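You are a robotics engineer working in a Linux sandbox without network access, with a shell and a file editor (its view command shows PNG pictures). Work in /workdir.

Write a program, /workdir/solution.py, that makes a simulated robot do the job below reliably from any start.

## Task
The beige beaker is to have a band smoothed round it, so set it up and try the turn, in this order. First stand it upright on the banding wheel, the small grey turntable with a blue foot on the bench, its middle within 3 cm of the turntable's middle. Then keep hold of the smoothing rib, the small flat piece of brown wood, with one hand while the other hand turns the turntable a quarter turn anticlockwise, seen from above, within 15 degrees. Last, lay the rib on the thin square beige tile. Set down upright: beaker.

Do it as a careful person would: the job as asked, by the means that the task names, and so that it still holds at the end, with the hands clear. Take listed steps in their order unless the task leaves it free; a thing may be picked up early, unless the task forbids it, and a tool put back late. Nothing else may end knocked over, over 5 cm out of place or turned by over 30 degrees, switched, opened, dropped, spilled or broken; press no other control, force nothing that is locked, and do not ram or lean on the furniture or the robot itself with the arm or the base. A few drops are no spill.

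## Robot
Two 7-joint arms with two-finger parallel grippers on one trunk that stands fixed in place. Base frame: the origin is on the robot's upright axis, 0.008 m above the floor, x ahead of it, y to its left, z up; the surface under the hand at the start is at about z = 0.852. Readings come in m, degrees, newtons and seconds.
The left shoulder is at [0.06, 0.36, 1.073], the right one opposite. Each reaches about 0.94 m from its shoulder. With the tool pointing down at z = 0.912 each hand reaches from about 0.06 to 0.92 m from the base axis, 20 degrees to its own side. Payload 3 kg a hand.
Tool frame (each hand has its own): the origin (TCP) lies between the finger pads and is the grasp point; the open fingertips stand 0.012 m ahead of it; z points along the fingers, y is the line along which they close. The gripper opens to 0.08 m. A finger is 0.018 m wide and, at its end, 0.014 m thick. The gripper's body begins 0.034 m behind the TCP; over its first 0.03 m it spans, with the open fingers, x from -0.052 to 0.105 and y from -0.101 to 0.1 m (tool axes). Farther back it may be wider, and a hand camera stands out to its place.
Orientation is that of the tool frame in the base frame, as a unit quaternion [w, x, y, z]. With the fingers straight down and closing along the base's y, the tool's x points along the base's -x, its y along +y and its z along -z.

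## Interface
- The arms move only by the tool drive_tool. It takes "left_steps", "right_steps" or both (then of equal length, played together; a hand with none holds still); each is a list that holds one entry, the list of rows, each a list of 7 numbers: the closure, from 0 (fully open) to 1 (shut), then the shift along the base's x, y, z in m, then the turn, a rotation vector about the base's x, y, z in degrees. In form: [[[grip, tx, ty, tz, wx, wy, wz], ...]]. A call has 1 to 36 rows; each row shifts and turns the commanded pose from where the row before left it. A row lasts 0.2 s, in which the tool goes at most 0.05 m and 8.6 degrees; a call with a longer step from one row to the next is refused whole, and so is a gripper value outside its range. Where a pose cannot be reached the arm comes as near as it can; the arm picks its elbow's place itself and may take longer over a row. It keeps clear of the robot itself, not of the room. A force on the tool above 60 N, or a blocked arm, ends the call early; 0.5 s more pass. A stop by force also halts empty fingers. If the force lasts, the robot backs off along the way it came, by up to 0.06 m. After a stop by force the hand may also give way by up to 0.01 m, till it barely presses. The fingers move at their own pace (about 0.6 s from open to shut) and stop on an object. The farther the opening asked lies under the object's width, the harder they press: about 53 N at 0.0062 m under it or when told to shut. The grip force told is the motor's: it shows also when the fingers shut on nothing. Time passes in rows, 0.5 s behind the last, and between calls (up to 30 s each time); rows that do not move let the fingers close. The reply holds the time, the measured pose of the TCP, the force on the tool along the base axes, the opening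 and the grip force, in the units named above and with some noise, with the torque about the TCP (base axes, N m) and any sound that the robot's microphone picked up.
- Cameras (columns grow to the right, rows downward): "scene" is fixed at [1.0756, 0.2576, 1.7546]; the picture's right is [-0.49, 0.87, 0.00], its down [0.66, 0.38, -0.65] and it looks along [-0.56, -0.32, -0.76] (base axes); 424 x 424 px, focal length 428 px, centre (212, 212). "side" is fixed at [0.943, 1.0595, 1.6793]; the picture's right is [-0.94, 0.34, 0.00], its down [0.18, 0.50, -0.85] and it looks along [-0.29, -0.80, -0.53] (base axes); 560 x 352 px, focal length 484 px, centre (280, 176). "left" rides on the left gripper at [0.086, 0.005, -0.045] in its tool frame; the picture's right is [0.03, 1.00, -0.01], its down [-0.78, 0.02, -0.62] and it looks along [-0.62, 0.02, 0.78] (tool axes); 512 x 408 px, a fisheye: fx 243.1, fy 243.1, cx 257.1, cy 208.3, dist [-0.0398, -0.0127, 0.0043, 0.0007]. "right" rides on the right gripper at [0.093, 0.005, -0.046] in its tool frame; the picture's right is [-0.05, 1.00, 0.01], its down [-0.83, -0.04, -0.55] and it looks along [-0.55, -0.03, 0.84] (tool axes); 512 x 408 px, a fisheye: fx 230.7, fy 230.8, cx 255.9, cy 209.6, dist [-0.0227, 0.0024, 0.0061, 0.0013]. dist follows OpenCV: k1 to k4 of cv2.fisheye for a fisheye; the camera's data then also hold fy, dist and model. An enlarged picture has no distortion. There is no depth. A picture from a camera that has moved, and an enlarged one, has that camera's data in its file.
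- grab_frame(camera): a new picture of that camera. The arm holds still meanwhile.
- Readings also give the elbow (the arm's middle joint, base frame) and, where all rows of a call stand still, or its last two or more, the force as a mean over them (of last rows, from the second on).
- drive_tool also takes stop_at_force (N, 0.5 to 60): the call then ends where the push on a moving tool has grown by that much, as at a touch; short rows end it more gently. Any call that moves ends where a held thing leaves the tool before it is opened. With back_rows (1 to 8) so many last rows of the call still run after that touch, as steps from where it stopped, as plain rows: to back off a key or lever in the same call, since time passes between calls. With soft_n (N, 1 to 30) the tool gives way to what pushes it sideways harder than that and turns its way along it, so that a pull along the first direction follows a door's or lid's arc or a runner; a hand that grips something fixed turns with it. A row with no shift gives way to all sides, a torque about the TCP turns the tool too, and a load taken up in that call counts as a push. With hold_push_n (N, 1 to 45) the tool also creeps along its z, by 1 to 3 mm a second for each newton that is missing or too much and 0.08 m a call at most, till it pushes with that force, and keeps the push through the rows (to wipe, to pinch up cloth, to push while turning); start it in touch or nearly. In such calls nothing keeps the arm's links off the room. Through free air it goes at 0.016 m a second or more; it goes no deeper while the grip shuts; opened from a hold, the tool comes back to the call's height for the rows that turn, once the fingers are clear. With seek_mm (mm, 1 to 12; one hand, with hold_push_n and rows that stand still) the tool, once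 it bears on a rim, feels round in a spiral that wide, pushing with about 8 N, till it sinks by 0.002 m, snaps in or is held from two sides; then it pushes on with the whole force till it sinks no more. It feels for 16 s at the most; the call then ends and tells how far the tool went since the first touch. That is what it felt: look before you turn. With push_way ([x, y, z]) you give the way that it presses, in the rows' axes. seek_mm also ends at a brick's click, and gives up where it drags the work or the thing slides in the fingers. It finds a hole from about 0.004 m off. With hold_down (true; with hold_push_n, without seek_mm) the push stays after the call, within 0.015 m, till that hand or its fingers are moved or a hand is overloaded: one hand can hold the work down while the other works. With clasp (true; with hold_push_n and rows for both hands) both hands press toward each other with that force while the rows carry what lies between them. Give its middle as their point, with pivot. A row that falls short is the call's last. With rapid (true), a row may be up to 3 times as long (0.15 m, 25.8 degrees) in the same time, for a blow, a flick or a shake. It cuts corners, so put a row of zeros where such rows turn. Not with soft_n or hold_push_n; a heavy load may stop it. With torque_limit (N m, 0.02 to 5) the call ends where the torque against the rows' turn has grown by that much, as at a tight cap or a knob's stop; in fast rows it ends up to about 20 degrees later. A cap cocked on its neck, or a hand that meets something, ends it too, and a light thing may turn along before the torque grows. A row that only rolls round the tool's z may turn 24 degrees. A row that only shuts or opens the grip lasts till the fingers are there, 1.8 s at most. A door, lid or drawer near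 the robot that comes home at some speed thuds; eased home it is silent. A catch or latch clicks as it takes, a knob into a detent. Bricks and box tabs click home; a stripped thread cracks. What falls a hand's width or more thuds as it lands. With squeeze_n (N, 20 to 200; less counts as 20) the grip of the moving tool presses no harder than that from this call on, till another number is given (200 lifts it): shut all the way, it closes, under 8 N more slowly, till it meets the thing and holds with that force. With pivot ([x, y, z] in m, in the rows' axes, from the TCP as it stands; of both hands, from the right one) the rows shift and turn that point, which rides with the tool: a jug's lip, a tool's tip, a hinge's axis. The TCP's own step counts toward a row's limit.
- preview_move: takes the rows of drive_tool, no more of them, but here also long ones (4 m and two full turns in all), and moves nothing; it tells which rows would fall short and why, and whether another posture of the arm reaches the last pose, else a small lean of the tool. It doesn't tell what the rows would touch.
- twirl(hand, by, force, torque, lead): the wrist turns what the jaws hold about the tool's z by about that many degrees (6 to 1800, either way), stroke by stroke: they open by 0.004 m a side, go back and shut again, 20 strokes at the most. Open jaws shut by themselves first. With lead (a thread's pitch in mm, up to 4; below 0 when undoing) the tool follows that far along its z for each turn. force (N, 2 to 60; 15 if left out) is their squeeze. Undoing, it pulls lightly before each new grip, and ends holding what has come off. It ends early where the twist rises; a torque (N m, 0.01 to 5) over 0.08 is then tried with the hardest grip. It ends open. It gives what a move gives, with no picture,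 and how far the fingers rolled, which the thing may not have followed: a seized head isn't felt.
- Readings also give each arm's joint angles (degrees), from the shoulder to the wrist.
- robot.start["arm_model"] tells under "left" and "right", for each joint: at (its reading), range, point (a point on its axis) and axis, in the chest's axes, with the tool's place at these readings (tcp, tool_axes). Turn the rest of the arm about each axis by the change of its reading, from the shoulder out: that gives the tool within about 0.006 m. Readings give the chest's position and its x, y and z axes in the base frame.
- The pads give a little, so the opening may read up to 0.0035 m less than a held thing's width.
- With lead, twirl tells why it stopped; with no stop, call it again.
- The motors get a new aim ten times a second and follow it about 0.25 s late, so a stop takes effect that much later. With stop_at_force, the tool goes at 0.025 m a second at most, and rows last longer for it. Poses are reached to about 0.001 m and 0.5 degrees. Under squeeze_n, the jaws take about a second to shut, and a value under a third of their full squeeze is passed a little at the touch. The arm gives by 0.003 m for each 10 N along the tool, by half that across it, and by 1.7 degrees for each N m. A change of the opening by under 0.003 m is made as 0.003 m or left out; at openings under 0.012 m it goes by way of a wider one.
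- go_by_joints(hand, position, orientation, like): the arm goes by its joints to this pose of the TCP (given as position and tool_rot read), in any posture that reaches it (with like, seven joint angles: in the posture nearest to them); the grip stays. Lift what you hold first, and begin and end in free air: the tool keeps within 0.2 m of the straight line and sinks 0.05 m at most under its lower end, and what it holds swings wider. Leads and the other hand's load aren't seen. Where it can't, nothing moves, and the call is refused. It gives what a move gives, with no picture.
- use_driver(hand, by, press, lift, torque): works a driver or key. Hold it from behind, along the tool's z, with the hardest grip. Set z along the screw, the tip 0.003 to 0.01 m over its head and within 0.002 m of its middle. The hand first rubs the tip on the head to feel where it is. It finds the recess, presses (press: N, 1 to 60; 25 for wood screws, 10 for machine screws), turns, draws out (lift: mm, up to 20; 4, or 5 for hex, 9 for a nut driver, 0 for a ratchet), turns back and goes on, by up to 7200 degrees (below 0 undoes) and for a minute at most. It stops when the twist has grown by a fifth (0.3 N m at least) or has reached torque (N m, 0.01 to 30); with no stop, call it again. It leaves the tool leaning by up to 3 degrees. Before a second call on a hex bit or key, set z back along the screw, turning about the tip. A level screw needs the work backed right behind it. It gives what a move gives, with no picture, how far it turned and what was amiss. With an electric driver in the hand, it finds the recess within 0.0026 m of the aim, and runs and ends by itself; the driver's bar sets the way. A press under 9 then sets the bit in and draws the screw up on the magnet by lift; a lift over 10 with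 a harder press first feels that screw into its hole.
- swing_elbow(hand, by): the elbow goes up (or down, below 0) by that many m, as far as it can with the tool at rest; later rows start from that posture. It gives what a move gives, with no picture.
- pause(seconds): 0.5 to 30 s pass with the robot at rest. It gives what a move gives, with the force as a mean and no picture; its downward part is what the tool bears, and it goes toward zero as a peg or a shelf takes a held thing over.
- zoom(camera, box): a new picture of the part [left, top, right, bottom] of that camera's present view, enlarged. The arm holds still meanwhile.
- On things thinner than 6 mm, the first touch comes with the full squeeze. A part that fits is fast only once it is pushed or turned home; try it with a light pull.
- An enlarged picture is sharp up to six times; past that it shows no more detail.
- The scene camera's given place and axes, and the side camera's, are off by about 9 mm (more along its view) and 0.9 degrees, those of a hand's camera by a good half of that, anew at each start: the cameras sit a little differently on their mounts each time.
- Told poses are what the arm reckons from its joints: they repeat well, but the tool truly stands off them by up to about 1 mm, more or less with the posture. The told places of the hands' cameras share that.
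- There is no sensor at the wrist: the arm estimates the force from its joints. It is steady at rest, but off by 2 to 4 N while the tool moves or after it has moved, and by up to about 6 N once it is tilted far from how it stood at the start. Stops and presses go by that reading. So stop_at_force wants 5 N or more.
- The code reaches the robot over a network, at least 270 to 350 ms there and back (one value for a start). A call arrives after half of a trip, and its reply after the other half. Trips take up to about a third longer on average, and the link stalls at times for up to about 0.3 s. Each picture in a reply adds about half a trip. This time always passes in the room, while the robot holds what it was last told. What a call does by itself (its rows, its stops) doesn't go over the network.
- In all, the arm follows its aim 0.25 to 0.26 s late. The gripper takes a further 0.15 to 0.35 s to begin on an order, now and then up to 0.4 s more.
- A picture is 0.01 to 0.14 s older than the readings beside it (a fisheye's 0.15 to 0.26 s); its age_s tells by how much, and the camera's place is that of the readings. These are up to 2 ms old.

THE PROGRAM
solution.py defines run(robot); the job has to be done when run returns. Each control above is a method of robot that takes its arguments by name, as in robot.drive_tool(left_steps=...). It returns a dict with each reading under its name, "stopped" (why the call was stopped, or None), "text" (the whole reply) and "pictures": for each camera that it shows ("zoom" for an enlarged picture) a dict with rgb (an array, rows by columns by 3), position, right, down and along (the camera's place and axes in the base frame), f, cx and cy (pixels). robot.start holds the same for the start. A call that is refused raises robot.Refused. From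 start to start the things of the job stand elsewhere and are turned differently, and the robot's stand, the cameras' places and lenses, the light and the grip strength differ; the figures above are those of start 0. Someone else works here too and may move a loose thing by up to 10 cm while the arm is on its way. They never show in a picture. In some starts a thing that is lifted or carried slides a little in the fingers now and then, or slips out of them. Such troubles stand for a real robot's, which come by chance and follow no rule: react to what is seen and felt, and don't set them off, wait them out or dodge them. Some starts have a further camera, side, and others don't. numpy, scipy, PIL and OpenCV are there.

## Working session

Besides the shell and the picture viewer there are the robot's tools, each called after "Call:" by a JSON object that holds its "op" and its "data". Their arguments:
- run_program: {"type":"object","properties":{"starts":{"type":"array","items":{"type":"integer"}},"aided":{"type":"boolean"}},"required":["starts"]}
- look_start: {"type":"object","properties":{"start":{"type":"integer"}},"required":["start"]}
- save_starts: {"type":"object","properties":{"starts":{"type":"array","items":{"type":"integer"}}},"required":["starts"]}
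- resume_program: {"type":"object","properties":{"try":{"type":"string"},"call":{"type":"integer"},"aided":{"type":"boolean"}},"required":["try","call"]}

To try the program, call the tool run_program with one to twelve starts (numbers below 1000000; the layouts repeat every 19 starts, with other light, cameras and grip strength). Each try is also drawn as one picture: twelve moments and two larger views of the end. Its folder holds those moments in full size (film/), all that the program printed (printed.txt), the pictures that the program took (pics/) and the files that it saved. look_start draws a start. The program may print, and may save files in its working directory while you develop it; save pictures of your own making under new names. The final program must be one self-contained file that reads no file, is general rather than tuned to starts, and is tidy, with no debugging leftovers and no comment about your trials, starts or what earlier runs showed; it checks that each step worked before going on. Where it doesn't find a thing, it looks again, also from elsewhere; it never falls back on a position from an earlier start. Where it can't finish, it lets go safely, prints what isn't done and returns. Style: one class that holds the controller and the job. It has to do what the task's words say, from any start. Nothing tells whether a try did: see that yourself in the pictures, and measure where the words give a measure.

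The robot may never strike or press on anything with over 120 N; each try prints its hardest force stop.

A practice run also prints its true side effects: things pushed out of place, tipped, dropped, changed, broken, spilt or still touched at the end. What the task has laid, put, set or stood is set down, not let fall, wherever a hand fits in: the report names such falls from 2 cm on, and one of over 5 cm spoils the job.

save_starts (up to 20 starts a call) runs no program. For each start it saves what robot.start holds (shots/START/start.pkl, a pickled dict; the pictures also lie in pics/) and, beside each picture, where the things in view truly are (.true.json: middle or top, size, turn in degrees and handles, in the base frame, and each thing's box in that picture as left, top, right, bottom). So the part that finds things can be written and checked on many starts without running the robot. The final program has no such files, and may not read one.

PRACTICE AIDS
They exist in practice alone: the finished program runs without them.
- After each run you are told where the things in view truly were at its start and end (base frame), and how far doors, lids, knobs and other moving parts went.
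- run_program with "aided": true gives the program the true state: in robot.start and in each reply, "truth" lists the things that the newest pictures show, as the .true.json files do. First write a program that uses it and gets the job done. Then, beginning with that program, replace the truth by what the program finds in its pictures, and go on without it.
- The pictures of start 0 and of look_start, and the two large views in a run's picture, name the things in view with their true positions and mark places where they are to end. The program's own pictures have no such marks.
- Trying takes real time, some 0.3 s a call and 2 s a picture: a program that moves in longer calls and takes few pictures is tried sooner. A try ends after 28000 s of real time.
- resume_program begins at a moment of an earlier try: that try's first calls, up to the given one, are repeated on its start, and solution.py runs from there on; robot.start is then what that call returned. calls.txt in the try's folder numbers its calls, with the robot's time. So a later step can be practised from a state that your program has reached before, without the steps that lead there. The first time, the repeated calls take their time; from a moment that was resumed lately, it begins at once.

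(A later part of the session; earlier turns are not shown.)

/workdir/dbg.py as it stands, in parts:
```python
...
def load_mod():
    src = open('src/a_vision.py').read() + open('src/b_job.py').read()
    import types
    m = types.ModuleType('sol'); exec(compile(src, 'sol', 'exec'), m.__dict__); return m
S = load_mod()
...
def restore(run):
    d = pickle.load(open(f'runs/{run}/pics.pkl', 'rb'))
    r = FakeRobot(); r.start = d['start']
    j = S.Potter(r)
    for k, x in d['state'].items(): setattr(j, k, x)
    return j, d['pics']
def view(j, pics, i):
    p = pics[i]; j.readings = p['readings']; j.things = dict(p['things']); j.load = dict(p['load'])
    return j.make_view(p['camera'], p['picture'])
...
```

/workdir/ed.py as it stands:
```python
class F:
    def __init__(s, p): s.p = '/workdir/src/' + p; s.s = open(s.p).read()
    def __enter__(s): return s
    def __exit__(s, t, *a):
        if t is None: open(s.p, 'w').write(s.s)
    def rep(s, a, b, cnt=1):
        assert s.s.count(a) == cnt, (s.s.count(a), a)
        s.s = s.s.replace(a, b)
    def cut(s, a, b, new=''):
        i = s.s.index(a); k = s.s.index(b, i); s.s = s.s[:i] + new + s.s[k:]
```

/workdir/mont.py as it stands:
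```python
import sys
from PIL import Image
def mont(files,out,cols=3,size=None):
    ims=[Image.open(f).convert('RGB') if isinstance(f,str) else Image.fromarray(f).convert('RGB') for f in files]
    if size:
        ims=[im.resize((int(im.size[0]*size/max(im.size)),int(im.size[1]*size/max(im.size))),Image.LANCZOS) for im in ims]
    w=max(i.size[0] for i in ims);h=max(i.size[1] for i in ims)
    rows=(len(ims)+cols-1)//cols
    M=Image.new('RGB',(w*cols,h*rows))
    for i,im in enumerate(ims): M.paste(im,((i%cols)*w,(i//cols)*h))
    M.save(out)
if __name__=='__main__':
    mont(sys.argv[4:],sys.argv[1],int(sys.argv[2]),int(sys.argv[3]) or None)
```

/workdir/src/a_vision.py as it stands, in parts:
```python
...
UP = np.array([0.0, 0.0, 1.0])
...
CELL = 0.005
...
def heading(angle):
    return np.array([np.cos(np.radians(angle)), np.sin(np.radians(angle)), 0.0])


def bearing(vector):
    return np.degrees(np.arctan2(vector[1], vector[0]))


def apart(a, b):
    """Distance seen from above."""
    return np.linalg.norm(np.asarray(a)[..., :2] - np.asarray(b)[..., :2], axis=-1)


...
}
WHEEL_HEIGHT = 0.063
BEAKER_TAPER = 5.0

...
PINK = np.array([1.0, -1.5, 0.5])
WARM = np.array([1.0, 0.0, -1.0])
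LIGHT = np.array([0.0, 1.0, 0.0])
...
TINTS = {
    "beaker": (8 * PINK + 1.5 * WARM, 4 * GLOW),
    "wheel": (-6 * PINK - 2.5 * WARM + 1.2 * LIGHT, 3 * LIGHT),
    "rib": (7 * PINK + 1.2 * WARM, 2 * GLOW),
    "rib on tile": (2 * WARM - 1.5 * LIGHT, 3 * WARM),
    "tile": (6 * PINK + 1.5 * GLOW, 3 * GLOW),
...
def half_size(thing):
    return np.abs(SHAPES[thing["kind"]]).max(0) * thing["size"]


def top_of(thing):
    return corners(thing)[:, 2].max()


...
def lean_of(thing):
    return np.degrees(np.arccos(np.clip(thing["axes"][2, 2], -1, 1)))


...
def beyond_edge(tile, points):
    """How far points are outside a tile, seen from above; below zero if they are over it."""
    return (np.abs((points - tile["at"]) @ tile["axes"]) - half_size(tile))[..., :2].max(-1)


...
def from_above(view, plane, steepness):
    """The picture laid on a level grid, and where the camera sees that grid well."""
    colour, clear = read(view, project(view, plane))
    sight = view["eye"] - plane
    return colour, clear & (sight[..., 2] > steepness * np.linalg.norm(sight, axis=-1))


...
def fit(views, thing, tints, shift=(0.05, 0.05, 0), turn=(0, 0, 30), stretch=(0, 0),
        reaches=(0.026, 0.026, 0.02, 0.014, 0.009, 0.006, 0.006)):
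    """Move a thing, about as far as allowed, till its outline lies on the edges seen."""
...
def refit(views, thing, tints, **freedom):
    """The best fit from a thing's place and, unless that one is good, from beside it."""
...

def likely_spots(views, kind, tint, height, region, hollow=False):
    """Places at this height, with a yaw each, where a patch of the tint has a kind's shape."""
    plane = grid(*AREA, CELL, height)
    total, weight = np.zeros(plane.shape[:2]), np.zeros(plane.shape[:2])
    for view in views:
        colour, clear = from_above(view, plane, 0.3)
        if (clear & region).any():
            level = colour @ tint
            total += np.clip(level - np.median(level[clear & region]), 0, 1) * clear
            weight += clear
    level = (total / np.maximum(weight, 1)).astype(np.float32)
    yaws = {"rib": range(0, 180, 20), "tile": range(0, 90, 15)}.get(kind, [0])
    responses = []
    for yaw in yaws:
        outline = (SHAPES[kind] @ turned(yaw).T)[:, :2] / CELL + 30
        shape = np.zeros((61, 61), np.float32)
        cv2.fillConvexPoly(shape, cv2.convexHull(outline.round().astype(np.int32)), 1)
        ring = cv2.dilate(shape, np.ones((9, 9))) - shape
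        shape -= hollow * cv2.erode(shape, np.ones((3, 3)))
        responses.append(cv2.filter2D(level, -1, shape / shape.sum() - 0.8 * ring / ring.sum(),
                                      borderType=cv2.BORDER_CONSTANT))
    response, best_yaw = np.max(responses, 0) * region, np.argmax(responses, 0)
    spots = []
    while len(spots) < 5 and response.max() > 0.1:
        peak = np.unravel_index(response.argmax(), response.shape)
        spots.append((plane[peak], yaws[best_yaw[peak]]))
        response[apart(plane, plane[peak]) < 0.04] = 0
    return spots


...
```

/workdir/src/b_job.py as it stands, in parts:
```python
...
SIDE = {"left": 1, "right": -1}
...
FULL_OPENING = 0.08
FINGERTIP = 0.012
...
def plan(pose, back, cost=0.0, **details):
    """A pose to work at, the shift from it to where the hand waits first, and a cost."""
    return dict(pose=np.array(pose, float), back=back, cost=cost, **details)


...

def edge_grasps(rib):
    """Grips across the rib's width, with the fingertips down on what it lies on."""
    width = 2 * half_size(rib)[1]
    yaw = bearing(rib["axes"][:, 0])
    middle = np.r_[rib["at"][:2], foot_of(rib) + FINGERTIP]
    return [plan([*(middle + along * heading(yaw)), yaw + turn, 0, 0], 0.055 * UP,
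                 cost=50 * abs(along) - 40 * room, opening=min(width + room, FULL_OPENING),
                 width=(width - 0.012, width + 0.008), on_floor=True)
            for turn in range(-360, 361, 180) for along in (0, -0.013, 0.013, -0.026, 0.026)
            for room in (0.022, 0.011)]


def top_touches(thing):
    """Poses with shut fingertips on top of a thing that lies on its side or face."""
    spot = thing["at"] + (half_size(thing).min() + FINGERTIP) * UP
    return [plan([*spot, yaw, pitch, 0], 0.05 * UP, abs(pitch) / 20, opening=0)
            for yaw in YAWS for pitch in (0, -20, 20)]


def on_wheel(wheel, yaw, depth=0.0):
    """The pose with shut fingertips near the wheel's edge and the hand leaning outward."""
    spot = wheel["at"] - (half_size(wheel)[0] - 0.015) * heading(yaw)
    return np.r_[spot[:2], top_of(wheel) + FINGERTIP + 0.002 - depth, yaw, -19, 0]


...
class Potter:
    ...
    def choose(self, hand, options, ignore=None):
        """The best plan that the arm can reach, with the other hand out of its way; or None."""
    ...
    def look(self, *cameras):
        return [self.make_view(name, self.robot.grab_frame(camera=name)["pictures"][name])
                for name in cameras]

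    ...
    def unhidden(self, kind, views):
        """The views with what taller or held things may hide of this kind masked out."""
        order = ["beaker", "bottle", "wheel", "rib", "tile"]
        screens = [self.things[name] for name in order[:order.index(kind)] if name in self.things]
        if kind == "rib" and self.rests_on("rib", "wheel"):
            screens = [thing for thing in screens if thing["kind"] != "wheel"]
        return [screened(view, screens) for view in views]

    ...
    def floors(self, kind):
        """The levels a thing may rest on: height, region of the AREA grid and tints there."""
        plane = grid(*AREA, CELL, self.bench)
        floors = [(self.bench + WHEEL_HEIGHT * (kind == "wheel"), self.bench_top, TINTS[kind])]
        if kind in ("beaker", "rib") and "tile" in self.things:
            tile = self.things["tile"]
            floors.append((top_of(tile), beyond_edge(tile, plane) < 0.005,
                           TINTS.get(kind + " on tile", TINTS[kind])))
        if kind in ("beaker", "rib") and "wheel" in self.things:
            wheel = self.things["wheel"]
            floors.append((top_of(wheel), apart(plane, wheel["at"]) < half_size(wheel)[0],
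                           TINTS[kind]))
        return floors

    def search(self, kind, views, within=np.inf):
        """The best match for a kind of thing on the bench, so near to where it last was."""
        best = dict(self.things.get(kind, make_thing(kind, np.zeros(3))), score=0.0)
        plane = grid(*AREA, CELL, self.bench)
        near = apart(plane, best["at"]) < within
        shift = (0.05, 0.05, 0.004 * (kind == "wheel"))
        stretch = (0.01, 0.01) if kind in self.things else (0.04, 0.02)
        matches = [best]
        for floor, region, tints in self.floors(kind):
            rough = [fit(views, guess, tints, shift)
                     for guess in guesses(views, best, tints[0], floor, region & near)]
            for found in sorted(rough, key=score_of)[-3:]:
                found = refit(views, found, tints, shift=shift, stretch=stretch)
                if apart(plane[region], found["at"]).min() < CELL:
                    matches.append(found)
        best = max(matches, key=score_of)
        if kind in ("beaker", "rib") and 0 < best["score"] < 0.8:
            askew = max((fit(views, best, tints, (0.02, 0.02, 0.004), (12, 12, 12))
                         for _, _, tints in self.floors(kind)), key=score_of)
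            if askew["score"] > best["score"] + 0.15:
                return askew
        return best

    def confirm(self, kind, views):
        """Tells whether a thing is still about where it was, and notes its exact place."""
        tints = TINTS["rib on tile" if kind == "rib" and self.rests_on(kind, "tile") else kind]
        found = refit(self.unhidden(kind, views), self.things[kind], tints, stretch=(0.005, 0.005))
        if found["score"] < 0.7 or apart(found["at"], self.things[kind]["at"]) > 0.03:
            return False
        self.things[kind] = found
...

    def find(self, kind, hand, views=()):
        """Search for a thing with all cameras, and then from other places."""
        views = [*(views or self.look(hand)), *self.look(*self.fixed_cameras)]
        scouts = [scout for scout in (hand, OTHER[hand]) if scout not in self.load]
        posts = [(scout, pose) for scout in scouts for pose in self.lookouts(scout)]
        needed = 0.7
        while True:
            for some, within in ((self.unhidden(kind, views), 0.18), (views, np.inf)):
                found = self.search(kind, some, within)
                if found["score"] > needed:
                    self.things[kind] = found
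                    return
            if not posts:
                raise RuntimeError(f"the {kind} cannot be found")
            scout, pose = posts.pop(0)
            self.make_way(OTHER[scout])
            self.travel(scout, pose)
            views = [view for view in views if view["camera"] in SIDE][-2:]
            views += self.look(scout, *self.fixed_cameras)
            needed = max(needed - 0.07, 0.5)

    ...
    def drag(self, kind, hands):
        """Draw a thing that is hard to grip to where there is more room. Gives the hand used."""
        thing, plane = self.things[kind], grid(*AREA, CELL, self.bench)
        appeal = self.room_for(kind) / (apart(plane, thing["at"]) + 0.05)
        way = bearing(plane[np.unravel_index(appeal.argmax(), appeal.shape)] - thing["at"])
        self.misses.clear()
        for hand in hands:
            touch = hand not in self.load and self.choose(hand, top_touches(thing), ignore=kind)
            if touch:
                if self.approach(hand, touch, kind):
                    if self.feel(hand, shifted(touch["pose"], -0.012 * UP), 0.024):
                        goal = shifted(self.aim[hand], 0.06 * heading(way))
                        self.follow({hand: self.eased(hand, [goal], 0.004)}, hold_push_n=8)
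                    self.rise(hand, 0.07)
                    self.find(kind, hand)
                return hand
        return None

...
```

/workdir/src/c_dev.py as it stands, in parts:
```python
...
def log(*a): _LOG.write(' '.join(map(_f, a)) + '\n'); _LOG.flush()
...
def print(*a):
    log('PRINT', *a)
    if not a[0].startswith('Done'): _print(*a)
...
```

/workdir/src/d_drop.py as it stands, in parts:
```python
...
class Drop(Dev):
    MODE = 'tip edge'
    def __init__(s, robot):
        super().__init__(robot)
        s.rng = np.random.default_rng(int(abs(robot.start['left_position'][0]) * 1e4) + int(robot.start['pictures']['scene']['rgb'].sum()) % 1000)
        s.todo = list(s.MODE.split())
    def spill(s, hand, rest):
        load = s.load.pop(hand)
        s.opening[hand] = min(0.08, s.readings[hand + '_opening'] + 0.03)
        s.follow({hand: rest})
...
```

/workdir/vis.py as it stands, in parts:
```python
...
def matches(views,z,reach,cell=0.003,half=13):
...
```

View /tmp/m.png

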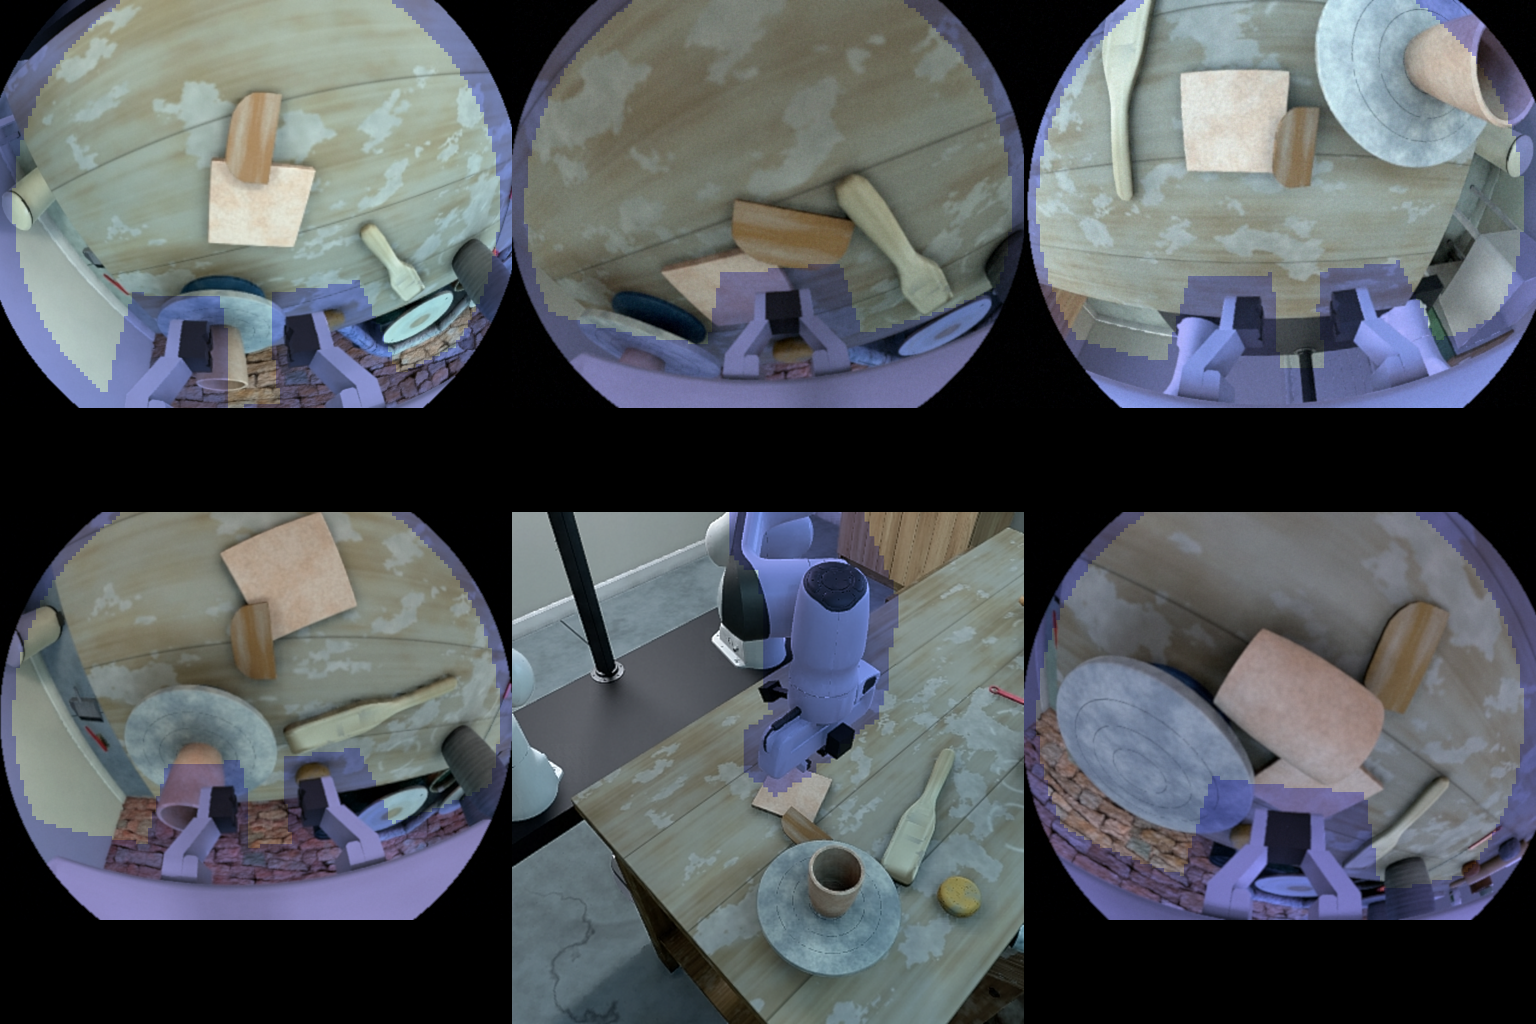

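```bash
cd /workdir && cat > t25.py <<'EOF'
from dbg import *
import glob
X = {k: [] for k in ('rib','tile','bench','beaker')}
for run in sorted(glob.glob('runs/00[567]_*')):
    j, pics = restore(run[5:]); th = pics[10]['things']
    for i in range(10):
        v = view(j, pics, i); j.things = th
        v = j.unhidden('rib', [v])[0]
        def samp(t, lo, hi):
            g = np.stack(np.meshgrid(np.linspace(-hi,hi,24), np.linspace(-hi,hi,24)), -1)
            m = np.abs(g).max(-1) >= lo
            P = t['at'] + np.dstack([g, np.ones(g.shape[:2])]) * S.half_size(t) @ t['axes'].T
            c, ok = S.from_above(v, P, 0.4); return c[ok & m]
        r, t, b = samp(th['rib'],0,0.7), samp(th['tile'],0,0.85), samp(th['rib'],1.3,1.8)
        b2 = samp(th['tile'],1.2,1.5)
        if min(len(r),len(t),len(b),len(b2)) < 100: continue
        X['rib'].append(r - np.median(b,0)); X['tile'].append(t - np.median(b2,0)); X['bench'].append(b - np.median(b,0))
X = {k: np.vstack(x) for k, x in X.items() if x}
B = np.array([S.PINK, S.WARM, S.LIGHT]).T
for k, x in X.items(): print(k, (x@B).mean(0).round(3), (x@B).std(0).round(3))
best=[]
for p in np.arange(0,8,0.5):
  for w in np.arange(0,4,0.25):
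    for l in np.arange(-3,1,0.25):
        t = B@[p,w,l]; m = {k: x.mean(0)@t for k,x in [(k,x[::200]) for k,x in X.items()]}; s = {k: (x[::200]@t).std()+1e-9 for k,x in X.items()}
        if 0.9<m['rib']<1.15: best.append((min((m['rib']-m[k])/(s['rib']+s[k]) for k in ('tile','bench')), p,w,l, round(m['tile'],2), {k: round(float(x),2) for k,x in s.items()}))
for b in sorted(best, key=lambda b:-b[0])[:5]: print(b)
EOF
python3 t25.py
```

```text
rib [ 0.088  0.347 -0.161] [0.025 0.124 0.097]
tile [0.093 0.1   0.26 ] [0.015 0.033 0.064]
bench [ 0.002 -0.01  -0.01 ] [0.012 0.047 0.131]
(np.float64(2.034807185741419), np.float64(2.5), np.float64(2.0), np.float64(-1.25), np.float64(0.1), {'rib': 0.37, 'tile': 0.14, 'bench': 0.19})
(np.float64(2.0273757044064715), np.float64(1.5), np.float64(2.25), np.float64(-1.0), np.float64(0.09), {'rib': 0.38, 'tile': 0.12, 'bench': 0.17})
(np.float64(2.027191810423317), np.float64(2.0), np.float64(1.75), np.float64(-1.0), np.float64(0.09), {'rib': 0.32, 'tile': 0.12, 'bench': 0.16})
(np.float64(2.0162090707919407), np.float64(3.0), np.float64(1.5), np.float64(-1.25), np.float64(0.1), {'rib': 0.32, 'tile': 0.14, 'bench': 0.18})
(np.float64(2.0147306580792095), np.float64(1.5), np.float64(2.0), np.float64(-1.0), np.float64(0.07), {'rib': 0.34, 'tile': 0.12, 'bench': 0.17})
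```

```bash
cd /workdir && python3 - <<'EOF'
from ed import F
with F('a_vision.py') as f:
    f.rep('"rib on tile": (2 * WARM - 1.5 * LIGHT, 3 * WARM),','"rib by tile": (2.5 * PINK + 2 * WARM - 1.3 * LIGHT, 3 * WARM),')
    f.rep('''def likely_spots(''','''def fit_askew(views, thing, tints):
    """Let a thing that fits badly tilt, as on an edge, if that fits clearly better."""
    if not 0.25 < thing["score"] < 0.85:
        return thing
    askew = fit(views, thing, tints, shift=(0.02, 0.02, 0.004), turn=(12, 12, 12))
    return askew if askew["score"] > thing["score"] + 0.12 else thing


def likely_spots(''')
with F('b_job.py') as f:
    f.cut('def edge_grasps(','def on_wheel(','''def edge_grasps(rib):
    """Grips across the rib's width, with the fingertips down at its underside."""
    _, half_width, half_height = half_size(rib)
    lengthwise, crosswise = rib["axes"].T[:2]
    middle = rib["at"] + (FINGERTIP - half_height - half_width * abs(crosswise[2])) * UP
    width = 2 * half_width
    return [plan([*(middle + along * lengthwise), bearing(lengthwise) + turn, 0, 0], 0.055 * UP,
                 cost=50 * abs(along) - 40 * room, opening=min(width + room, FULL_OPENING),
                 width=(width - 0.012, width + 0.008), on_floor=True)
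            for turn in range(-360, 361, 180) for along in (0, -0.013, 0.013, -0.026, 0.026)
            for room in (0.022, 0.011)]


def top_touches(thing, way):
    """Poses with shut fingertips on a lying thing that is to be drawn along a bearing."""
    lead = 0.022 * (thing["kind"] == "rib") * heading(way)
    spot = thing["at"] + lead + (half_size(thing).min() + FINGERTIP) * UP
    return [plan([*spot, yaw, pitch, 0], 0.05 * UP, abs(pitch) / 20, opening=0)
            for yaw in YAWS for pitch in (0, -20, 20)]


''')
    f.rep('''            touch = hand not in self.load and self.choose(hand, top_touches(thing), ignore=kind)''','''            touch = hand not in self.load and self.choose(hand, top_touches(thing, way), kind)''')
    f.rep('''            floors.append((top_of(tile), beyond_edge(tile, plane) < 0.005,
                           TINTS.get(kind + " on tile", TINTS[kind])))
''','''            off, tints = beyond_edge(tile, plane), TINTS.get(kind + " by tile", TINTS[kind])
            floors += [(top_of(tile), off < 0.005, tints),
                       (self.bench, np.abs(off - 0.03) < 0.04, tints)]
''')
    f.cut('''                if apart(plane[region], found["at"]).min() < CELL:''','    def find(','''                if apart(plane[region], found["at"]).min() < CELL:
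                    matches.append(fit_askew(views, found, tints) if kind in LOOSE else found)
        return max(matches, key=score_of)

    def confirm(self, kind, views):
        """Tells whether a thing is still about where it was, and notes its exact place."""
        views, thing = self.unhidden(kind, views), self.things[kind]
        found = max((refit(views, thing, tints, stretch=(0.005, 0.005))
                     for name, tints in TINTS.items() if name.startswith(kind)), key=score_of)
        moved = apart(found["at"], thing["at"])
        if moved > 0.03 or found["score"] < np.interp(moved, (0.004, 0.01), (0.52, 0.7)):
            return False
        self.things[kind] = found
        return True

''')
    f.rep('if kind in ("beaker", "rib") and','if kind in LOOSE and',2)
    f.s = f.s.replace('LOOSE','CARRIED')
    f.rep('needed = max(needed - 0.07, 0.5)','needed = max(needed - 0.07, 0.56)')
with F('a_vision.py') as f:
    f.rep('WHEEL_HEIGHT = 0.063\n','CARRIED = ("beaker", "rib")\nWHEEL_HEIGHT = 0.063\n')
EOF
cat > t26.py <<'EOF'
# replay all logged searches of aided runs with the present code
from dbg import *
import re, glob, time, sys
from multiprocessing import Pool
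N = {'beaker': 'biscuit beaker', 'rib': 'wooden rib', 'tile': 'large biscuit tile', 'wheel': 'banding wheel top'}
def one(run):
    j, pics = restore(run[5:]); out=[]; n=0
    for line in open(run + '/log.txt'):
        m = re.search(r'search (\w+) 0.18.* sc([\d.]+)> p([\d,]+)', line)
        if not m: continue
        ix = list(map(int, m[3].split(',')))
        if len(ix) > 4: continue
        for noside in (0, 1):
            vs = [view(j, pics, i) for i in ix]; vs = [v for v in vs if not (noside and v['camera']=='side')]
            t = time.time(); r = j.search(m[1], j.unhidden(m[1], vs), 0.18); e = pics[ix[-1]]['truth'].get(N[m[1]])
            s = f"sc{r['score']:.2f} d={np.round((r['at']-e['centre'])*1000).astype(int)} lean {S.lean_of(r):.0f}/{e.get('tilt')}"
            if noside: out[-1] += ' | ' + s
            else: out.append(f"{run[5:]} {m[1]} {m[3]} was {m[2]} {time.time()-t:.1f}s " + s)
        n += 1
        if n >= 6: break
    return out
if __name__ == '__main__':
    cv2.setNumThreads(0)
    for o in Pool(4).map(one, sorted(glob.glob(sys.argv[1]))): print('\n'.join(o))
EOF
sh build.sh c_dev.py d_drop.py; OMP_NUM_THREADS=1 python3 t26.py 'runs/007_*'
```

```text
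007_start1 beaker 11,12,13 was 0.97 2.6s sc0.97 d=[0 1 1] lean 85/85 | sc0.96 d=[0 1 1] lean 85/85
007_start1 beaker 20,21,22 was 0.96 3.3s sc0.96 d=[0 0 0] lean 0/0 | sc0.95 d=[0 0 0] lean 0/0
007_start1 rib 23,24,25 was 0.84 2.1s sc0.89 d=[ 1  1 -1] lean 6/9 | sc0.87 d=[ 1  0 -1] lean 4/9
007_start10 beaker 11,12,13 was 0.95 1.9s sc0.95 d=[0 1 0] lean 85/85 | sc0.91 d=[0 1 0] lean 85/85
007_start10 beaker 20,21,22 was 0.94 3.5s sc0.94 d=[-1  1 -1] lean 0/0 | sc0.94 d=[-1  1 -1] lean 0/0
007_start10 rib 23,24,25 was 0.98 0.5s sc0.98 d=[-3  2 -1] lean 0/0 | sc0.76 d=[-4  3 -1] lean 0/0
007_start10 beaker 29,30,31 was 0.96 3.7s sc0.96 d=[-2  1 -1] lean 0/0 | sc0.93 d=[-1  1 -1] lean 0/0
007_start3 beaker 11,12,13 was 0.91 2.5s sc0.91 d=[-2 -1  0] lean 85/85 | sc0.92 d=[-1 -1  0] lean 85/85
007_start3 rib 21,22,23 was 0.69 1.8s sc0.71 d=[-1 -2 -1] lean 8/8 | sc0.71 d=[-1 -2 -1] lean 8/8
007_start3 rib 21,24,25,26 was 0.47 2.4s sc0.60 d=[ -2  -9 -11] lean 4/8 | sc0.60 d=[ -2  -9 -11] lean 4/8
007_start4 beaker 11,12,13 was 0.61 4.1s sc0.61 d=[-1 -1  2] lean 85/85 | sc0.66 d=[-1 -1  2] lean 85/85
007_start4 beaker 11,14,15,16 was 0.60 4.7s sc0.60 d=[-1 -1  2] lean 85/85 | sc0.66 d=[-1 -1  2] lean 85/85
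007_start4 beaker 20,21,22 was 0.55 3.7s sc0.55 d=[-1 -1  1] lean 85/85 | sc0.60 d=[-1 -1  1] lean 85/85
007_start4 beaker 20,23,24,25 was 0.63 4.1s sc0.63 d=[-1 -1  1] lean 85/85 | sc0.70 d=[-1 -1  1] lean 85/85
007_start4 beaker 27,28,29 was 0.72 2.4s sc0.72 d=[-1  0  2] lean 85/85 | sc0.72 d=[-1  0  2] lean 85/85
007_start4 rib 38,39,40 was 0.95 0.6s sc0.95 d=[-1  0  1] lean 0/0 | sc0.96 d=[-1  0  1] lean 0/0
007_start7 beaker 10,11,12 was 0.74 1.5s sc0.74 d=[-1  0  1] lean 0/0 | sc0.70 d=[-1  0  1] lean 0/0
007_start7 beaker 14,15,16 was 0.87 1.5s sc0.87 d=[-1 -1  1] lean 85/85 | sc0.89 d=[-1 -1  1] lean 85/85
007_start7 wheel 18,19,20 was 0.93 0.1s sc0.93 d=[0 0 6] lean 0/None | sc0.95 d=[ 0 -1  6] lean 0/None
007_start7 beaker 21,22,23 was 0.83 2.5s sc0.83 d=[-1  0  0] lean 0/0 | sc0.80 d=[-1  0  0] lean 0/0
007_start7 beaker 27,28,29 was 0.96 2.5s sc0.96 d=[-1  0  0] lean 0/0 | sc0.97 d=[-1  0  0] lean 0/0
007_start7 rib 30,31,32 was 0.48 1.3s sc0.73 d=[-2  0 -8] lean 0/18 | sc0.73 d=[-2  0 -8] lean 0/18
007_start9 beaker 11,12,13 was 0.84 3.5s sc0.86 d=[-1  1  1] lean 80/78 | sc0.89 d=[-1  1  0] lean 80/78
007_start9 rib 21,22,23 was 0.46 1.5s sc0.79 d=[1 0 1] lean 7/13 | sc0.83 d=[0 0 1] lean 7/13
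007_start9 rib 21,24,25,26 was 0.47 1.7s sc0.82 d=[2 0 1] lean 6/13 | sc0.75 d=[1 0 1] lean 5/13
007_start9 rib 33,34,35 was 0.50 1.5s sc0.50 d=[-105   28   -5] lean 0/13 | sc0.98 d=[2 0 1] lean 8/13
007_start9 rib 33,36,37,38 was 0.46 1.7s sc0.94 d=[2 0 1] lean 8/13 | sc0.66 d=[2 1 1] lean 6/13
007_start9 rib 45,46,47 was 0.46 0.7s sc0.94 d=[2 0 1] lean 8/13 | sc0.64 d=[ 7  1 -5] lean 0/13
```

```bash
cd /workdir && python3 - <<'EOF'
from ed import F
with F('b_job.py') as f:
    f.rep('''            views = [view for view in views if view["camera"] in SIDE][-2:]
            views += self.look(scout, *self.fixed_cameras)
''','''            views = self.look(scout, *self.fixed_cameras)
''')
with F('d_drop.py') as f:
    f.rep("MODE = 'tip edge'", "MODE = 'tip edge turn'")
EOF
sh build.sh c_dev.py d_drop.py
```

```text
(no output)
```

Call:
{"op": "run_program", "data": {"starts": [3,4,7,9,11,12], "aided": true}}

```text
start 3: the program ran to its end; ended at 803 s after 376 calls; force stops 0; side effects: biscuit beaker tipped; picture: runs/008_start3/film.png
truly, at the start (base frame, m): biscuit beaker middle [0.297, -0.252, 0.9], turned -131.0 degrees; banding wheel top [0.73, -0.235, 0.916], turned -84.0 degrees; wooden rib middle [0.525, 0.331, 0.856], turned -116.0 degrees; banding wheel top middle [0.73, -0.235, 0.908], turned to -0.0 degrees (shut 0.0, open 360.0); large biscuit tile middle [0.54, -0.123, 0.858], turned -21.0 degrees; banding wheel middle [0.73, -0.235, 0.874], turned -84.0 degrees; wooden paddle middle [0.765, 0.102, 0.861], turned 29.0 degrees; slim clay bottle middle [0.835, 0.331, 0.982]
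truly, at the end (base frame, m): biscuit beaker middle [0.482, -0.591, 0.027], turned 130.0 degrees; banding wheel top [0.73, -0.235, 0.916], turned -84.0 degrees; wooden rib middle [0.525, 0.331, 0.856], turned -116.0 degrees; banding wheel top middle [0.73, -0.235, 0.908], turned to -0.0 degrees (shut 0.0, open 360.0); large biscuit tile middle [0.542, -0.121, 0.858], turned -22.0 degrees; grey clay ball middle [0.632, 0.672, 0.883]
truly, parts that move: banding wheel top turns from 0 (shut) to 360 (open) degrees: -0 at the start, -0 to -0 on the way, -0 at the end; tile drawer slides from 0 (shut) to 320 (open) mm: 0 at the start, 0 to 0 on the way, 0 at the end
The beaker has left the right hand.
Stopped, because the beaker cannot be found. Not done: stand the beaker on the wheel; turn the wheel while holding the rib; lay the rib on the tile; check that it all holds.

start 4: the program ran to its end; ended at 367 s after 180 calls; force stops 0; side effects: none; picture: runs/008_start4/film.png
truly, at the start (base frame, m): biscuit beaker middle [0.325, -0.029, 0.918], turned 0.0 degrees; banding wheel top [0.757, -0.139, 0.933], turned -79.0 degrees; wooden rib middle [0.554, -0.005, 0.873], turned -157.0 degrees; banding wheel top middle [0.757, -0.139, 0.925], turned to -0.0 degrees (shut 0.0, open 360.0); large biscuit tile middle [0.72, 0.035, 0.875], turned 171.0 degrees; wooden paddle middle [0.751, 0.226, 0.878], turned 24.0 degrees; slim clay bottle middle [0.839, 0.419, 0.999]
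truly, at the end (base frame, m): biscuit beaker middle [0.755, -0.134, 0.981], turned 45.0 degrees; banding wheel top [0.757, -0.139, 0.933], turned 11.0 degrees; wooden rib middle [0.724, 0.041, 0.884], turned 136.0 degrees; banding wheel top middle [0.757, -0.139, 0.925], turned to 90.7 degrees (shut 0.0, open 360.0); large biscuit tile middle [0.717, 0.042, 0.875], turned 171.0 degrees; round throwing sponge middle [0.882, 0.043, 0.884]; wooden paddle middle [0.751, 0.226, 0.878], turned 24.0 degrees; banding wheel middle [0.757, -0.139, 0.891], turned -79.0 degrees; slim clay bottle middle [0.839, 0.419, 0.999]
truly, parts that move: banding wheel top turns from 0 (shut) to 360 (open) degrees: -0 at the start, -1 to 90.7 on the way, 90.7 at the end; tile drawer slides from 0 (shut) to 320 (open) mm: 0 at the start, 0 to 0 on the way, 0 at the end
The beaker has left the right hand.
The rib has left the left hand.
The rib has left the left hand.
The rib has left the left hand.
The rib has left the left hand.

start 7: the program ran to its end; ended at 368 s after 192 calls; force stops 0; side effects: none; picture: runs/008_start7/film.png
truly, at the start (base frame, m): biscuit beaker middle [0.366, 0.125, 0.9], turned -8.0 degrees; banding wheel top [0.794, -0.105, 0.915], turned -80.0 degrees; wooden rib middle [0.511, 0.145, 0.855], turned -130.0 degrees; banding wheel top middle [0.794, -0.105, 0.908], turned to -0.0 degrees (shut 0.0, open 360.0); large biscuit tile middle [0.726, 0.092, 0.858], turned 83.0 degrees; wooden paddle middle [0.802, 0.228, 0.86], turned -16.0 degrees; banding wheel middle [0.794, -0.105, 0.873], turned -80.0 degrees
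truly, at the end (base frame, m): biscuit beaker middle [0.792, -0.101, 0.963], turned 19.0 degrees; banding wheel top [0.794, -0.105, 0.915], turned 11.0 degrees; wooden rib middle [0.716, 0.078, 0.866], turned 135.0 degrees; banding wheel top middle [0.794, -0.105, 0.908], turned to 91.1 degrees (shut 0.0, open 360.0); large biscuit tile middle [0.72, 0.077, 0.858], turned 84.0 degrees
truly, parts that move: banding wheel top turns from 0 (shut) to 360 (open) degrees: -0 at the start, -0.9 to 91.7 on the way, 91.1 at the end; tile drawer slides from 0 (shut) to 320 (open) mm: 0 at the start, 0 to 0 on the way, 0 at the end; stamp drawer slides from 0 (shut) to 320 (open) mm: 26.1 at the start, 26.1 to 26.1 on the way, 26.1 at the end
The beaker has left the right hand.
The rib has left the left hand.
The rib has left the left hand.

start 9: the program ran to its end; ended at 288 s after 129 calls; force stops 0; side effects: none; picture: runs/008_start9/film.png
truly, at the start (base frame, m): biscuit beaker middle [0.323, 0.171, 0.906], turned 132.0 degrees; banding wheel top [0.74, -0.143, 0.922], turned -79.0 degrees; wooden rib middle [0.561, 0.376, 0.861], turned -175.0 degrees; banding wheel top middle [0.74, -0.143, 0.914], turned to -0.0 degrees (shut 0.0, open 360.0); large biscuit tile middle [0.529, 0.0, 0.864], turned 112.0 degrees; banding wheel middle [0.74, -0.143, 0.879], turned -79.0 degrees; wooden paddle middle [0.727, 0.15, 0.866], turned -73.0 degrees; slim clay bottle middle [0.844, 0.417, 0.988]
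truly, at the end (base frame, m): biscuit beaker middle [0.74, -0.137, 0.97], turned 125.0 degrees; banding wheel top [0.74, -0.143, 0.922], turned 13.0 degrees; wooden rib middle [0.53, -0.001, 0.872], turned -45.0 degrees; banding wheel top middle [0.74, -0.143, 0.914], turned to 92.4 degrees (shut 0.0, open 360.0); large biscuit tile middle [0.53, 0.0, 0.864], turned 112.0 degrees
truly, parts that move: banding wheel top turns from 0 (shut) to 360 (open) degrees: -0 at the start, -5.7 to 93.4 on the way, 92.4 at the end
The beaker has left the right hand.
The rib has left the left hand.
The rib has left the left hand.

start 11: the program ran to its end; ended at 377 s after 173 calls; force stops 0; side effects: none; picture: runs/008_start11/film.png
truly, at the start (base frame, m): biscuit beaker middle [0.397, 0.125, 0.905], turned -129.0 degrees; banding wheel top [0.823, -0.209, 0.92], turned -81.0 degrees; wooden rib middle [0.643, 0.343, 0.86], turned 89.0 degrees; banding wheel top middle [0.823, -0.209, 0.912], turned to -0.0 degrees (shut 0.0, open 360.0); large biscuit tile middle [0.629, -0.174, 0.862], turned -79.0 degrees; wooden paddle middle [0.717, 0.153, 0.864], turned 41.0 degrees
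truly, at the end (base frame, m): biscuit beaker middle [0.82, -0.21, 0.968], turned -36.0 degrees; banding wheel top [0.823, -0.209, 0.92], turned 11.0 degrees; wooden rib middle [0.631, -0.17, 0.871], turned -15.0 degrees; banding wheel top middle [0.823, -0.209, 0.912], turned to 91.9 degrees (shut 0.0, open 360.0); large biscuit tile middle [0.63, -0.168, 0.862], turned -80.0 degrees; banding wheel middle [0.823, -0.209, 0.878], turned -81.0 degrees; tile drawer middle [0.509, -0.068, 0.726], slid to 0.0 (shut 0.0, open 0.32); wooden paddle middle [0.717, 0.153, 0.864], turned 41.0 degrees; round throwing sponge middle [0.951, -0.014, 0.871]
truly, parts that move: banding wheel top turns from 0 (shut) to 360 (open) degrees: -0 at the start, -1.4 to 92 on the way, 91.9 at the end; stamp drawer slides from 0 (shut) to 320 (open) mm: 31.5 at the start, 31.5 to 31.5 on the way, 31.5 at the end; tile drawer slides from 0 (shut) to 320 (open) mm: 0 at the start, 0 to 0 on the way, 0 at the end
The beaker has left the right hand.
The rib has left the left hand.
The rib has left the left hand.

start 12: the program ran to its end; ended at 341 s after 161 calls; force stops 0; side effects: none; picture: runs/008_start12/film.png
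truly, at the start (base frame, m): biscuit beaker middle [0.52, -0.102, 0.907], turned 3.0 degrees; banding wheel top [0.822, -0.275, 0.923], turned -94.0 degrees; wooden rib middle [0.497, 0.265, 0.863], turned -110.0 degrees; banding wheel top middle [0.822, -0.275, 0.915], turned to -0.0 degrees (shut 0.0, open 360.0); large biscuit tile middle [0.655, -0.178, 0.865], turned 93.0 degrees; wooden paddle middle [0.781, 0.081, 0.867], turned -77.0 degrees
truly, at the end (base frame, m): biscuit beaker middle [0.82, -0.271, 0.971], turned 178.0 degrees; banding wheel top [0.822, -0.275, 0.923], turned -2.0 degrees; wooden rib middle [0.652, -0.161, 0.874], turned -178.0 degrees; banding wheel top middle [0.822, -0.275, 0.915], turned to 91.7 degrees (shut 0.0, open 360.0); large biscuit tile middle [0.658, -0.164, 0.865], turned 92.0 degrees; banding wheel middle [0.822, -0.275, 0.881], turned -94.0 degrees; wooden paddle middle [0.781, 0.081, 0.867], turned -77.0 degrees; tile drawer middle [0.525, -0.077, 0.729], slid to 0.0 (shut 0.0, open 0.32); round throwing sponge middle [0.971, -0.093, 0.874]
truly, parts that move: banding wheel top turns from 0 (shut) to 360 (open) degrees: -0 at the start, -1.8 to 92 on the way, 91.7 at the end; tile drawer slides from 0 (shut) to 320 (open) mm: 0 at the start, 0 to 0 on the way, 0 at the end
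The beaker has left the right hand.
The beaker has left the right hand.
The rib has left the left hand.
The rib has left the left hand.
```

```bash
cd /workdir && sed -n '/forced tip/,$p' runs/008_start3/log.txt | grep -v "travel\|beaker inf\|choose.*None" | cut -c1-132 | awk 'NR<=48'; echo; grep -B3 -A3 "left the left" runs/008_start4/log.txt | cut -c1-130 | grep -v set_fing
```

```text
#### forced tip [0.510 -0.221 0.934 106 62 0]
62 set_fingers right 0.0300 -> 0.0300
64 search beaker 0.1800 -> <beaker [0.514, -0.149, 0.887] yaw-21 lean85 s1.01 sc0.35> p11,12,13 TRUE d=[32, 442, 860] yaw130.0 tilt8
72 search beaker 0.1800 -> <beaker [0.517, -0.14, 0.887] yaw-18 lean85 s1.01 sc0.31> p14,15,16 TRUE d=[35, 451, 860] yaw130.0 tilt86
78 search beaker 0.1800 -> <beaker [0.559, -0.121, 0.887] yaw75 lean85 s1.01 sc0.27> p17,18,19 TRUE d=[77, 470, 860] yaw130.0 tilt86
87 search beaker 0.1800 -> <beaker [0.563, -0.147, 0.887] yaw71 lean85 s1.01 sc0.30> p20,21,22 TRUE d=[81, 444, 860] yaw130.0 tilt86
99 search beaker 0.1800 -> <beaker [0.586, -0.116, 0.898] yaw-115 lean85 s1.01 sc0.38> p23,24,25 TRUE d=[104, 475, 871] yaw130.0 til
105 search beaker 0.1800 -> <beaker [0.578, -0.12, 0.887] yaw-115 lean85 s1.01 sc0.40> p26,27,28 TRUE d=[96, 471, 860] yaw130.0 tilt
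114 search beaker 0.1800 -> <beaker [0.586, -0.117, 0.898] yaw-115 lean85 s1.01 sc0.61> p29,30,31 TRUE d=[104, 474, 871] yaw130.0 ti
114 grasp right beaker mouth_grasps -> None
114 grasp left beaker mouth_grasps -> None
120   choose right -> plan[0.598 -0.093 0.900 65 0 0]
126   confirm beaker -> False <beaker [0.586, -0.117, 0.898] yaw-115 lean85 s1.01 sc0.61> p32 TRUE d=[104, 474, 871] yaw130.0 tilt86
126   search beaker 0.1800 -> <beaker [0.556, -0.134, 0.887] yaw-116 lean85 s1.01 sc0.38> p32,33,34 TRUE d=[74, 457, 860] yaw130.0 t
136   search beaker 0.1800 -> <beaker [0.518, -0.14, 0.887] yaw-18 lean85 s1.01 sc0.31> p35,36,37 TRUE d=[36, 451, 860] yaw130.0 til
143   search beaker 0.1800 -> <beaker [0.56, -0.121, 0.887] yaw74 lean85 s1.01 sc0.27> p38,39,40 TRUE d=[78, 470, 860] yaw130.0 tilt
152   search beaker 0.1800 -> <beaker [0.546, -0.154, 0.887] yaw154 lean85 s1.01 sc0.30> p41,42,43 TRUE d=[64, 437, 860] yaw130.0 ti
165   search beaker 0.1800 -> <beaker [0.579, -0.119, 0.887] yaw-115 lean85 s1.01 sc0.36> p44,45,46 TRUE d=[97, 472, 860] yaw130.0 t
172   search beaker 0.1800 -> <beaker [0.548, -0.112, 0.885] yaw68 lean98 s1.01 sc0.48> p47,48,49 TRUE d=[66, 479, 858] yaw130.0 til
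181   search beaker 0.1800 -> <beaker [0.579, -0.119, 0.887] yaw-115 lean85 s1.01 sc0.61> p50,51,52 TRUE d=[97, 472, 860] yaw130.0 t
181  grasp right beaker belly_grasps -> False
181 swing_round (right,left) -> right
181 grasp right beaker mouth_grasps -> None
181 grasp left beaker mouth_grasps -> None
188   choose right -> plan[0.590 -0.095 0.889 65 0 0]
194   confirm beaker -> False <beaker [0.579, -0.119, 0.887] yaw-115 lean85 s1.01 sc0.61> p53 TRUE d=[97, 472, 860] yaw130.0 tilt86
194   search beaker 0.1800 -> <beaker [0.531, -0.138, 0.898] yaw-18 lean85 s1.00 sc0.41> p53,54,55 TRUE d=[49, 453, 871] yaw130.0 ti
204   search beaker 0.1800 -> <beaker [0.518, -0.14, 0.887] yaw-18 lean85 s1.01 sc0.32> p56,57,58 TRUE d=[36, 451, 860] yaw130.0 til
212   search beaker 0.1800 -> <beaker [0.56, -0.121, 0.887] yaw74 lean85 s1.01 sc0.28> p59,60,61 TRUE d=[78, 470, 860] yaw130.0 tilt
221   search beaker 0.1800 -> <beaker [0.564, -0.147, 0.887] yaw72 lean85 s1.01 sc0.30> p62,63,64 TRUE d=[82, 444, 860] yaw130.0 til
234   search beaker 0.1800 -> <beaker [0.543, -0.112, 0.88] yaw67 lean98 s1.01 sc0.51> p65,66,67 TRUE d=[61, 479, 853] yaw130.0 tilt
241   search beaker 0.1800 -> <beaker [0.548, -0.112, 0.885] yaw67 lean98 s1.01 sc0.50> p68,69,70 TRUE d=[66, 479, 858] yaw130.0 til
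250   search beaker 0.1800 -> <beaker [0.579, -0.119, 0.887] yaw-116 lean85 s1.01 sc0.59> p71,72,73 TRUE d=[97, 472, 860] yaw130.0 t
250  grasp right beaker belly_grasps -> False
250 swing_round (right,left) -> right
250 grasp right beaker mouth_grasps -> None
250 grasp left beaker mouth_grasps -> None
257   choose right -> plan[0.590 -0.095 0.889 64 0 0]
263   confirm beaker -> False <beaker [0.579, -0.119, 0.887] yaw-116 lean85 s1.01 sc0.59> p74 TRUE d=[97, 472, 860] yaw130.0 tilt86
263   search beaker 0.1800 -> <beaker [0.55, -0.133, 0.898] yaw-114 lean85 s1.00 sc0.41> p74,75,76 TRUE d=[68, 458, 871] yaw130.0 ti
273   search beaker 0.1800 -> <beaker [0.518, -0.14, 0.887] yaw-18 lean85 s1.01 sc0.32> p77,78,79 TRUE d=[36, 451, 860] yaw130.0 til
280   search beaker 0.1800 -> <beaker [0.56, -0.12, 0.887] yaw74 lean85 s1.01 sc0.27> p80,81,82 TRUE d=[78, 471, 860] yaw130.0 tilt8
289   search beaker 0.1800 -> <beaker [0.564, -0.146, 0.887] yaw72 lean85 s1.01 sc0.29> p83,84,85 TRUE d=[82, 445, 860] yaw130.0 til
301   search beaker 0.1800 -> <beaker [0.586, -0.117, 0.898] yaw-114 lean85 s1.01 sc0.39> p86,87,88 TRUE d=[104, 474, 871] yaw130.0 
308   search beaker 0.1800 -> <beaker [0.549, -0.11, 0.888] yaw67 lean99 s1.01 sc0.44> p89,90,91 TRUE d=[67, 481, 861] yaw130.0 tilt
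317   search beaker 0.1800 -> <beaker [0.578, -0.119, 0.887] yaw-116 lean85 s1.01 sc0.58> p92,93,94 TRUE d=[96, 472, 860] yaw130.0 t
317  grasp right beaker belly_grasps -> False
317 swing_round (right,left) -> right

138  confirm rib -> True <rib [0.555, -0.004, 0.874] yaw-157 lean0 s0.99 sc0.98> p19 TRUE d=[1, 1, 1] yaw-157.0 tilt0
144  feel left [0.555 -0.004 0.869 23 0 0] 0.0185 -> True [0.555 -0.005 0.882 22 -0 -0]
PRINT The rib has left the left hand.
   !! stopped in row 4 (left hand):the held thing left the tool; the commanded pose is now the measured one [0.555 -0.005 0.925 22
149 grasp left rib edge_grasps -> False
--
181  confirm wheel -> True <wheel [0.763, -0.138, 0.932] yaw2 lean0 s1.01 sc0.92> p25 TRUE d=[6, 1, 7] yaw2.2 tilt
185  feel right [0.663 -0.150 0.935 7 -19 0] 0.0200 -> True [0.663 -0.150 0.949 7 -19 -0]
191 stroke 41.6721 -> None
PRINT The rib has left the left hand.
#### forced drop rib [0.460 0.281 0.955 55 0 0]
--
211  confirm rib -> True <rib [0.459, 0.282, 0.874] yaw-124 lean0 s0.99 sc1.00> p29 TRUE d=[1, 1, 1] yaw-124.0 tilt0
216  feel left [0.459 0.282 0.869 56 0 0] 0.0185 -> True [0.459 0.282 0.882 55 -0 -0]
PRINT The rib has left the left hand.
   !! stopped in row 4 (left hand):the held thing left the tool; the commanded pose is now the measured one [0.459 0.282 0.925 55 
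221 grasp left rib edge_grasps -> False
--
290 travel right [0.380 -0.600 1.201 -20 0 0] -> True [-43 -29   5 128   3  80 -20]
290 choose left -> plan[0.644 0.038 0.908 30 -0 -0]
295 travel left [0.644 0.038 0.938 30 -0 -0] -> True [ 16  29  15 100 -10  52  64]
PRINT The rib has left the left hand.
#### forced drop rib [0.644 0.038 0.938 30 -0 -0]
```

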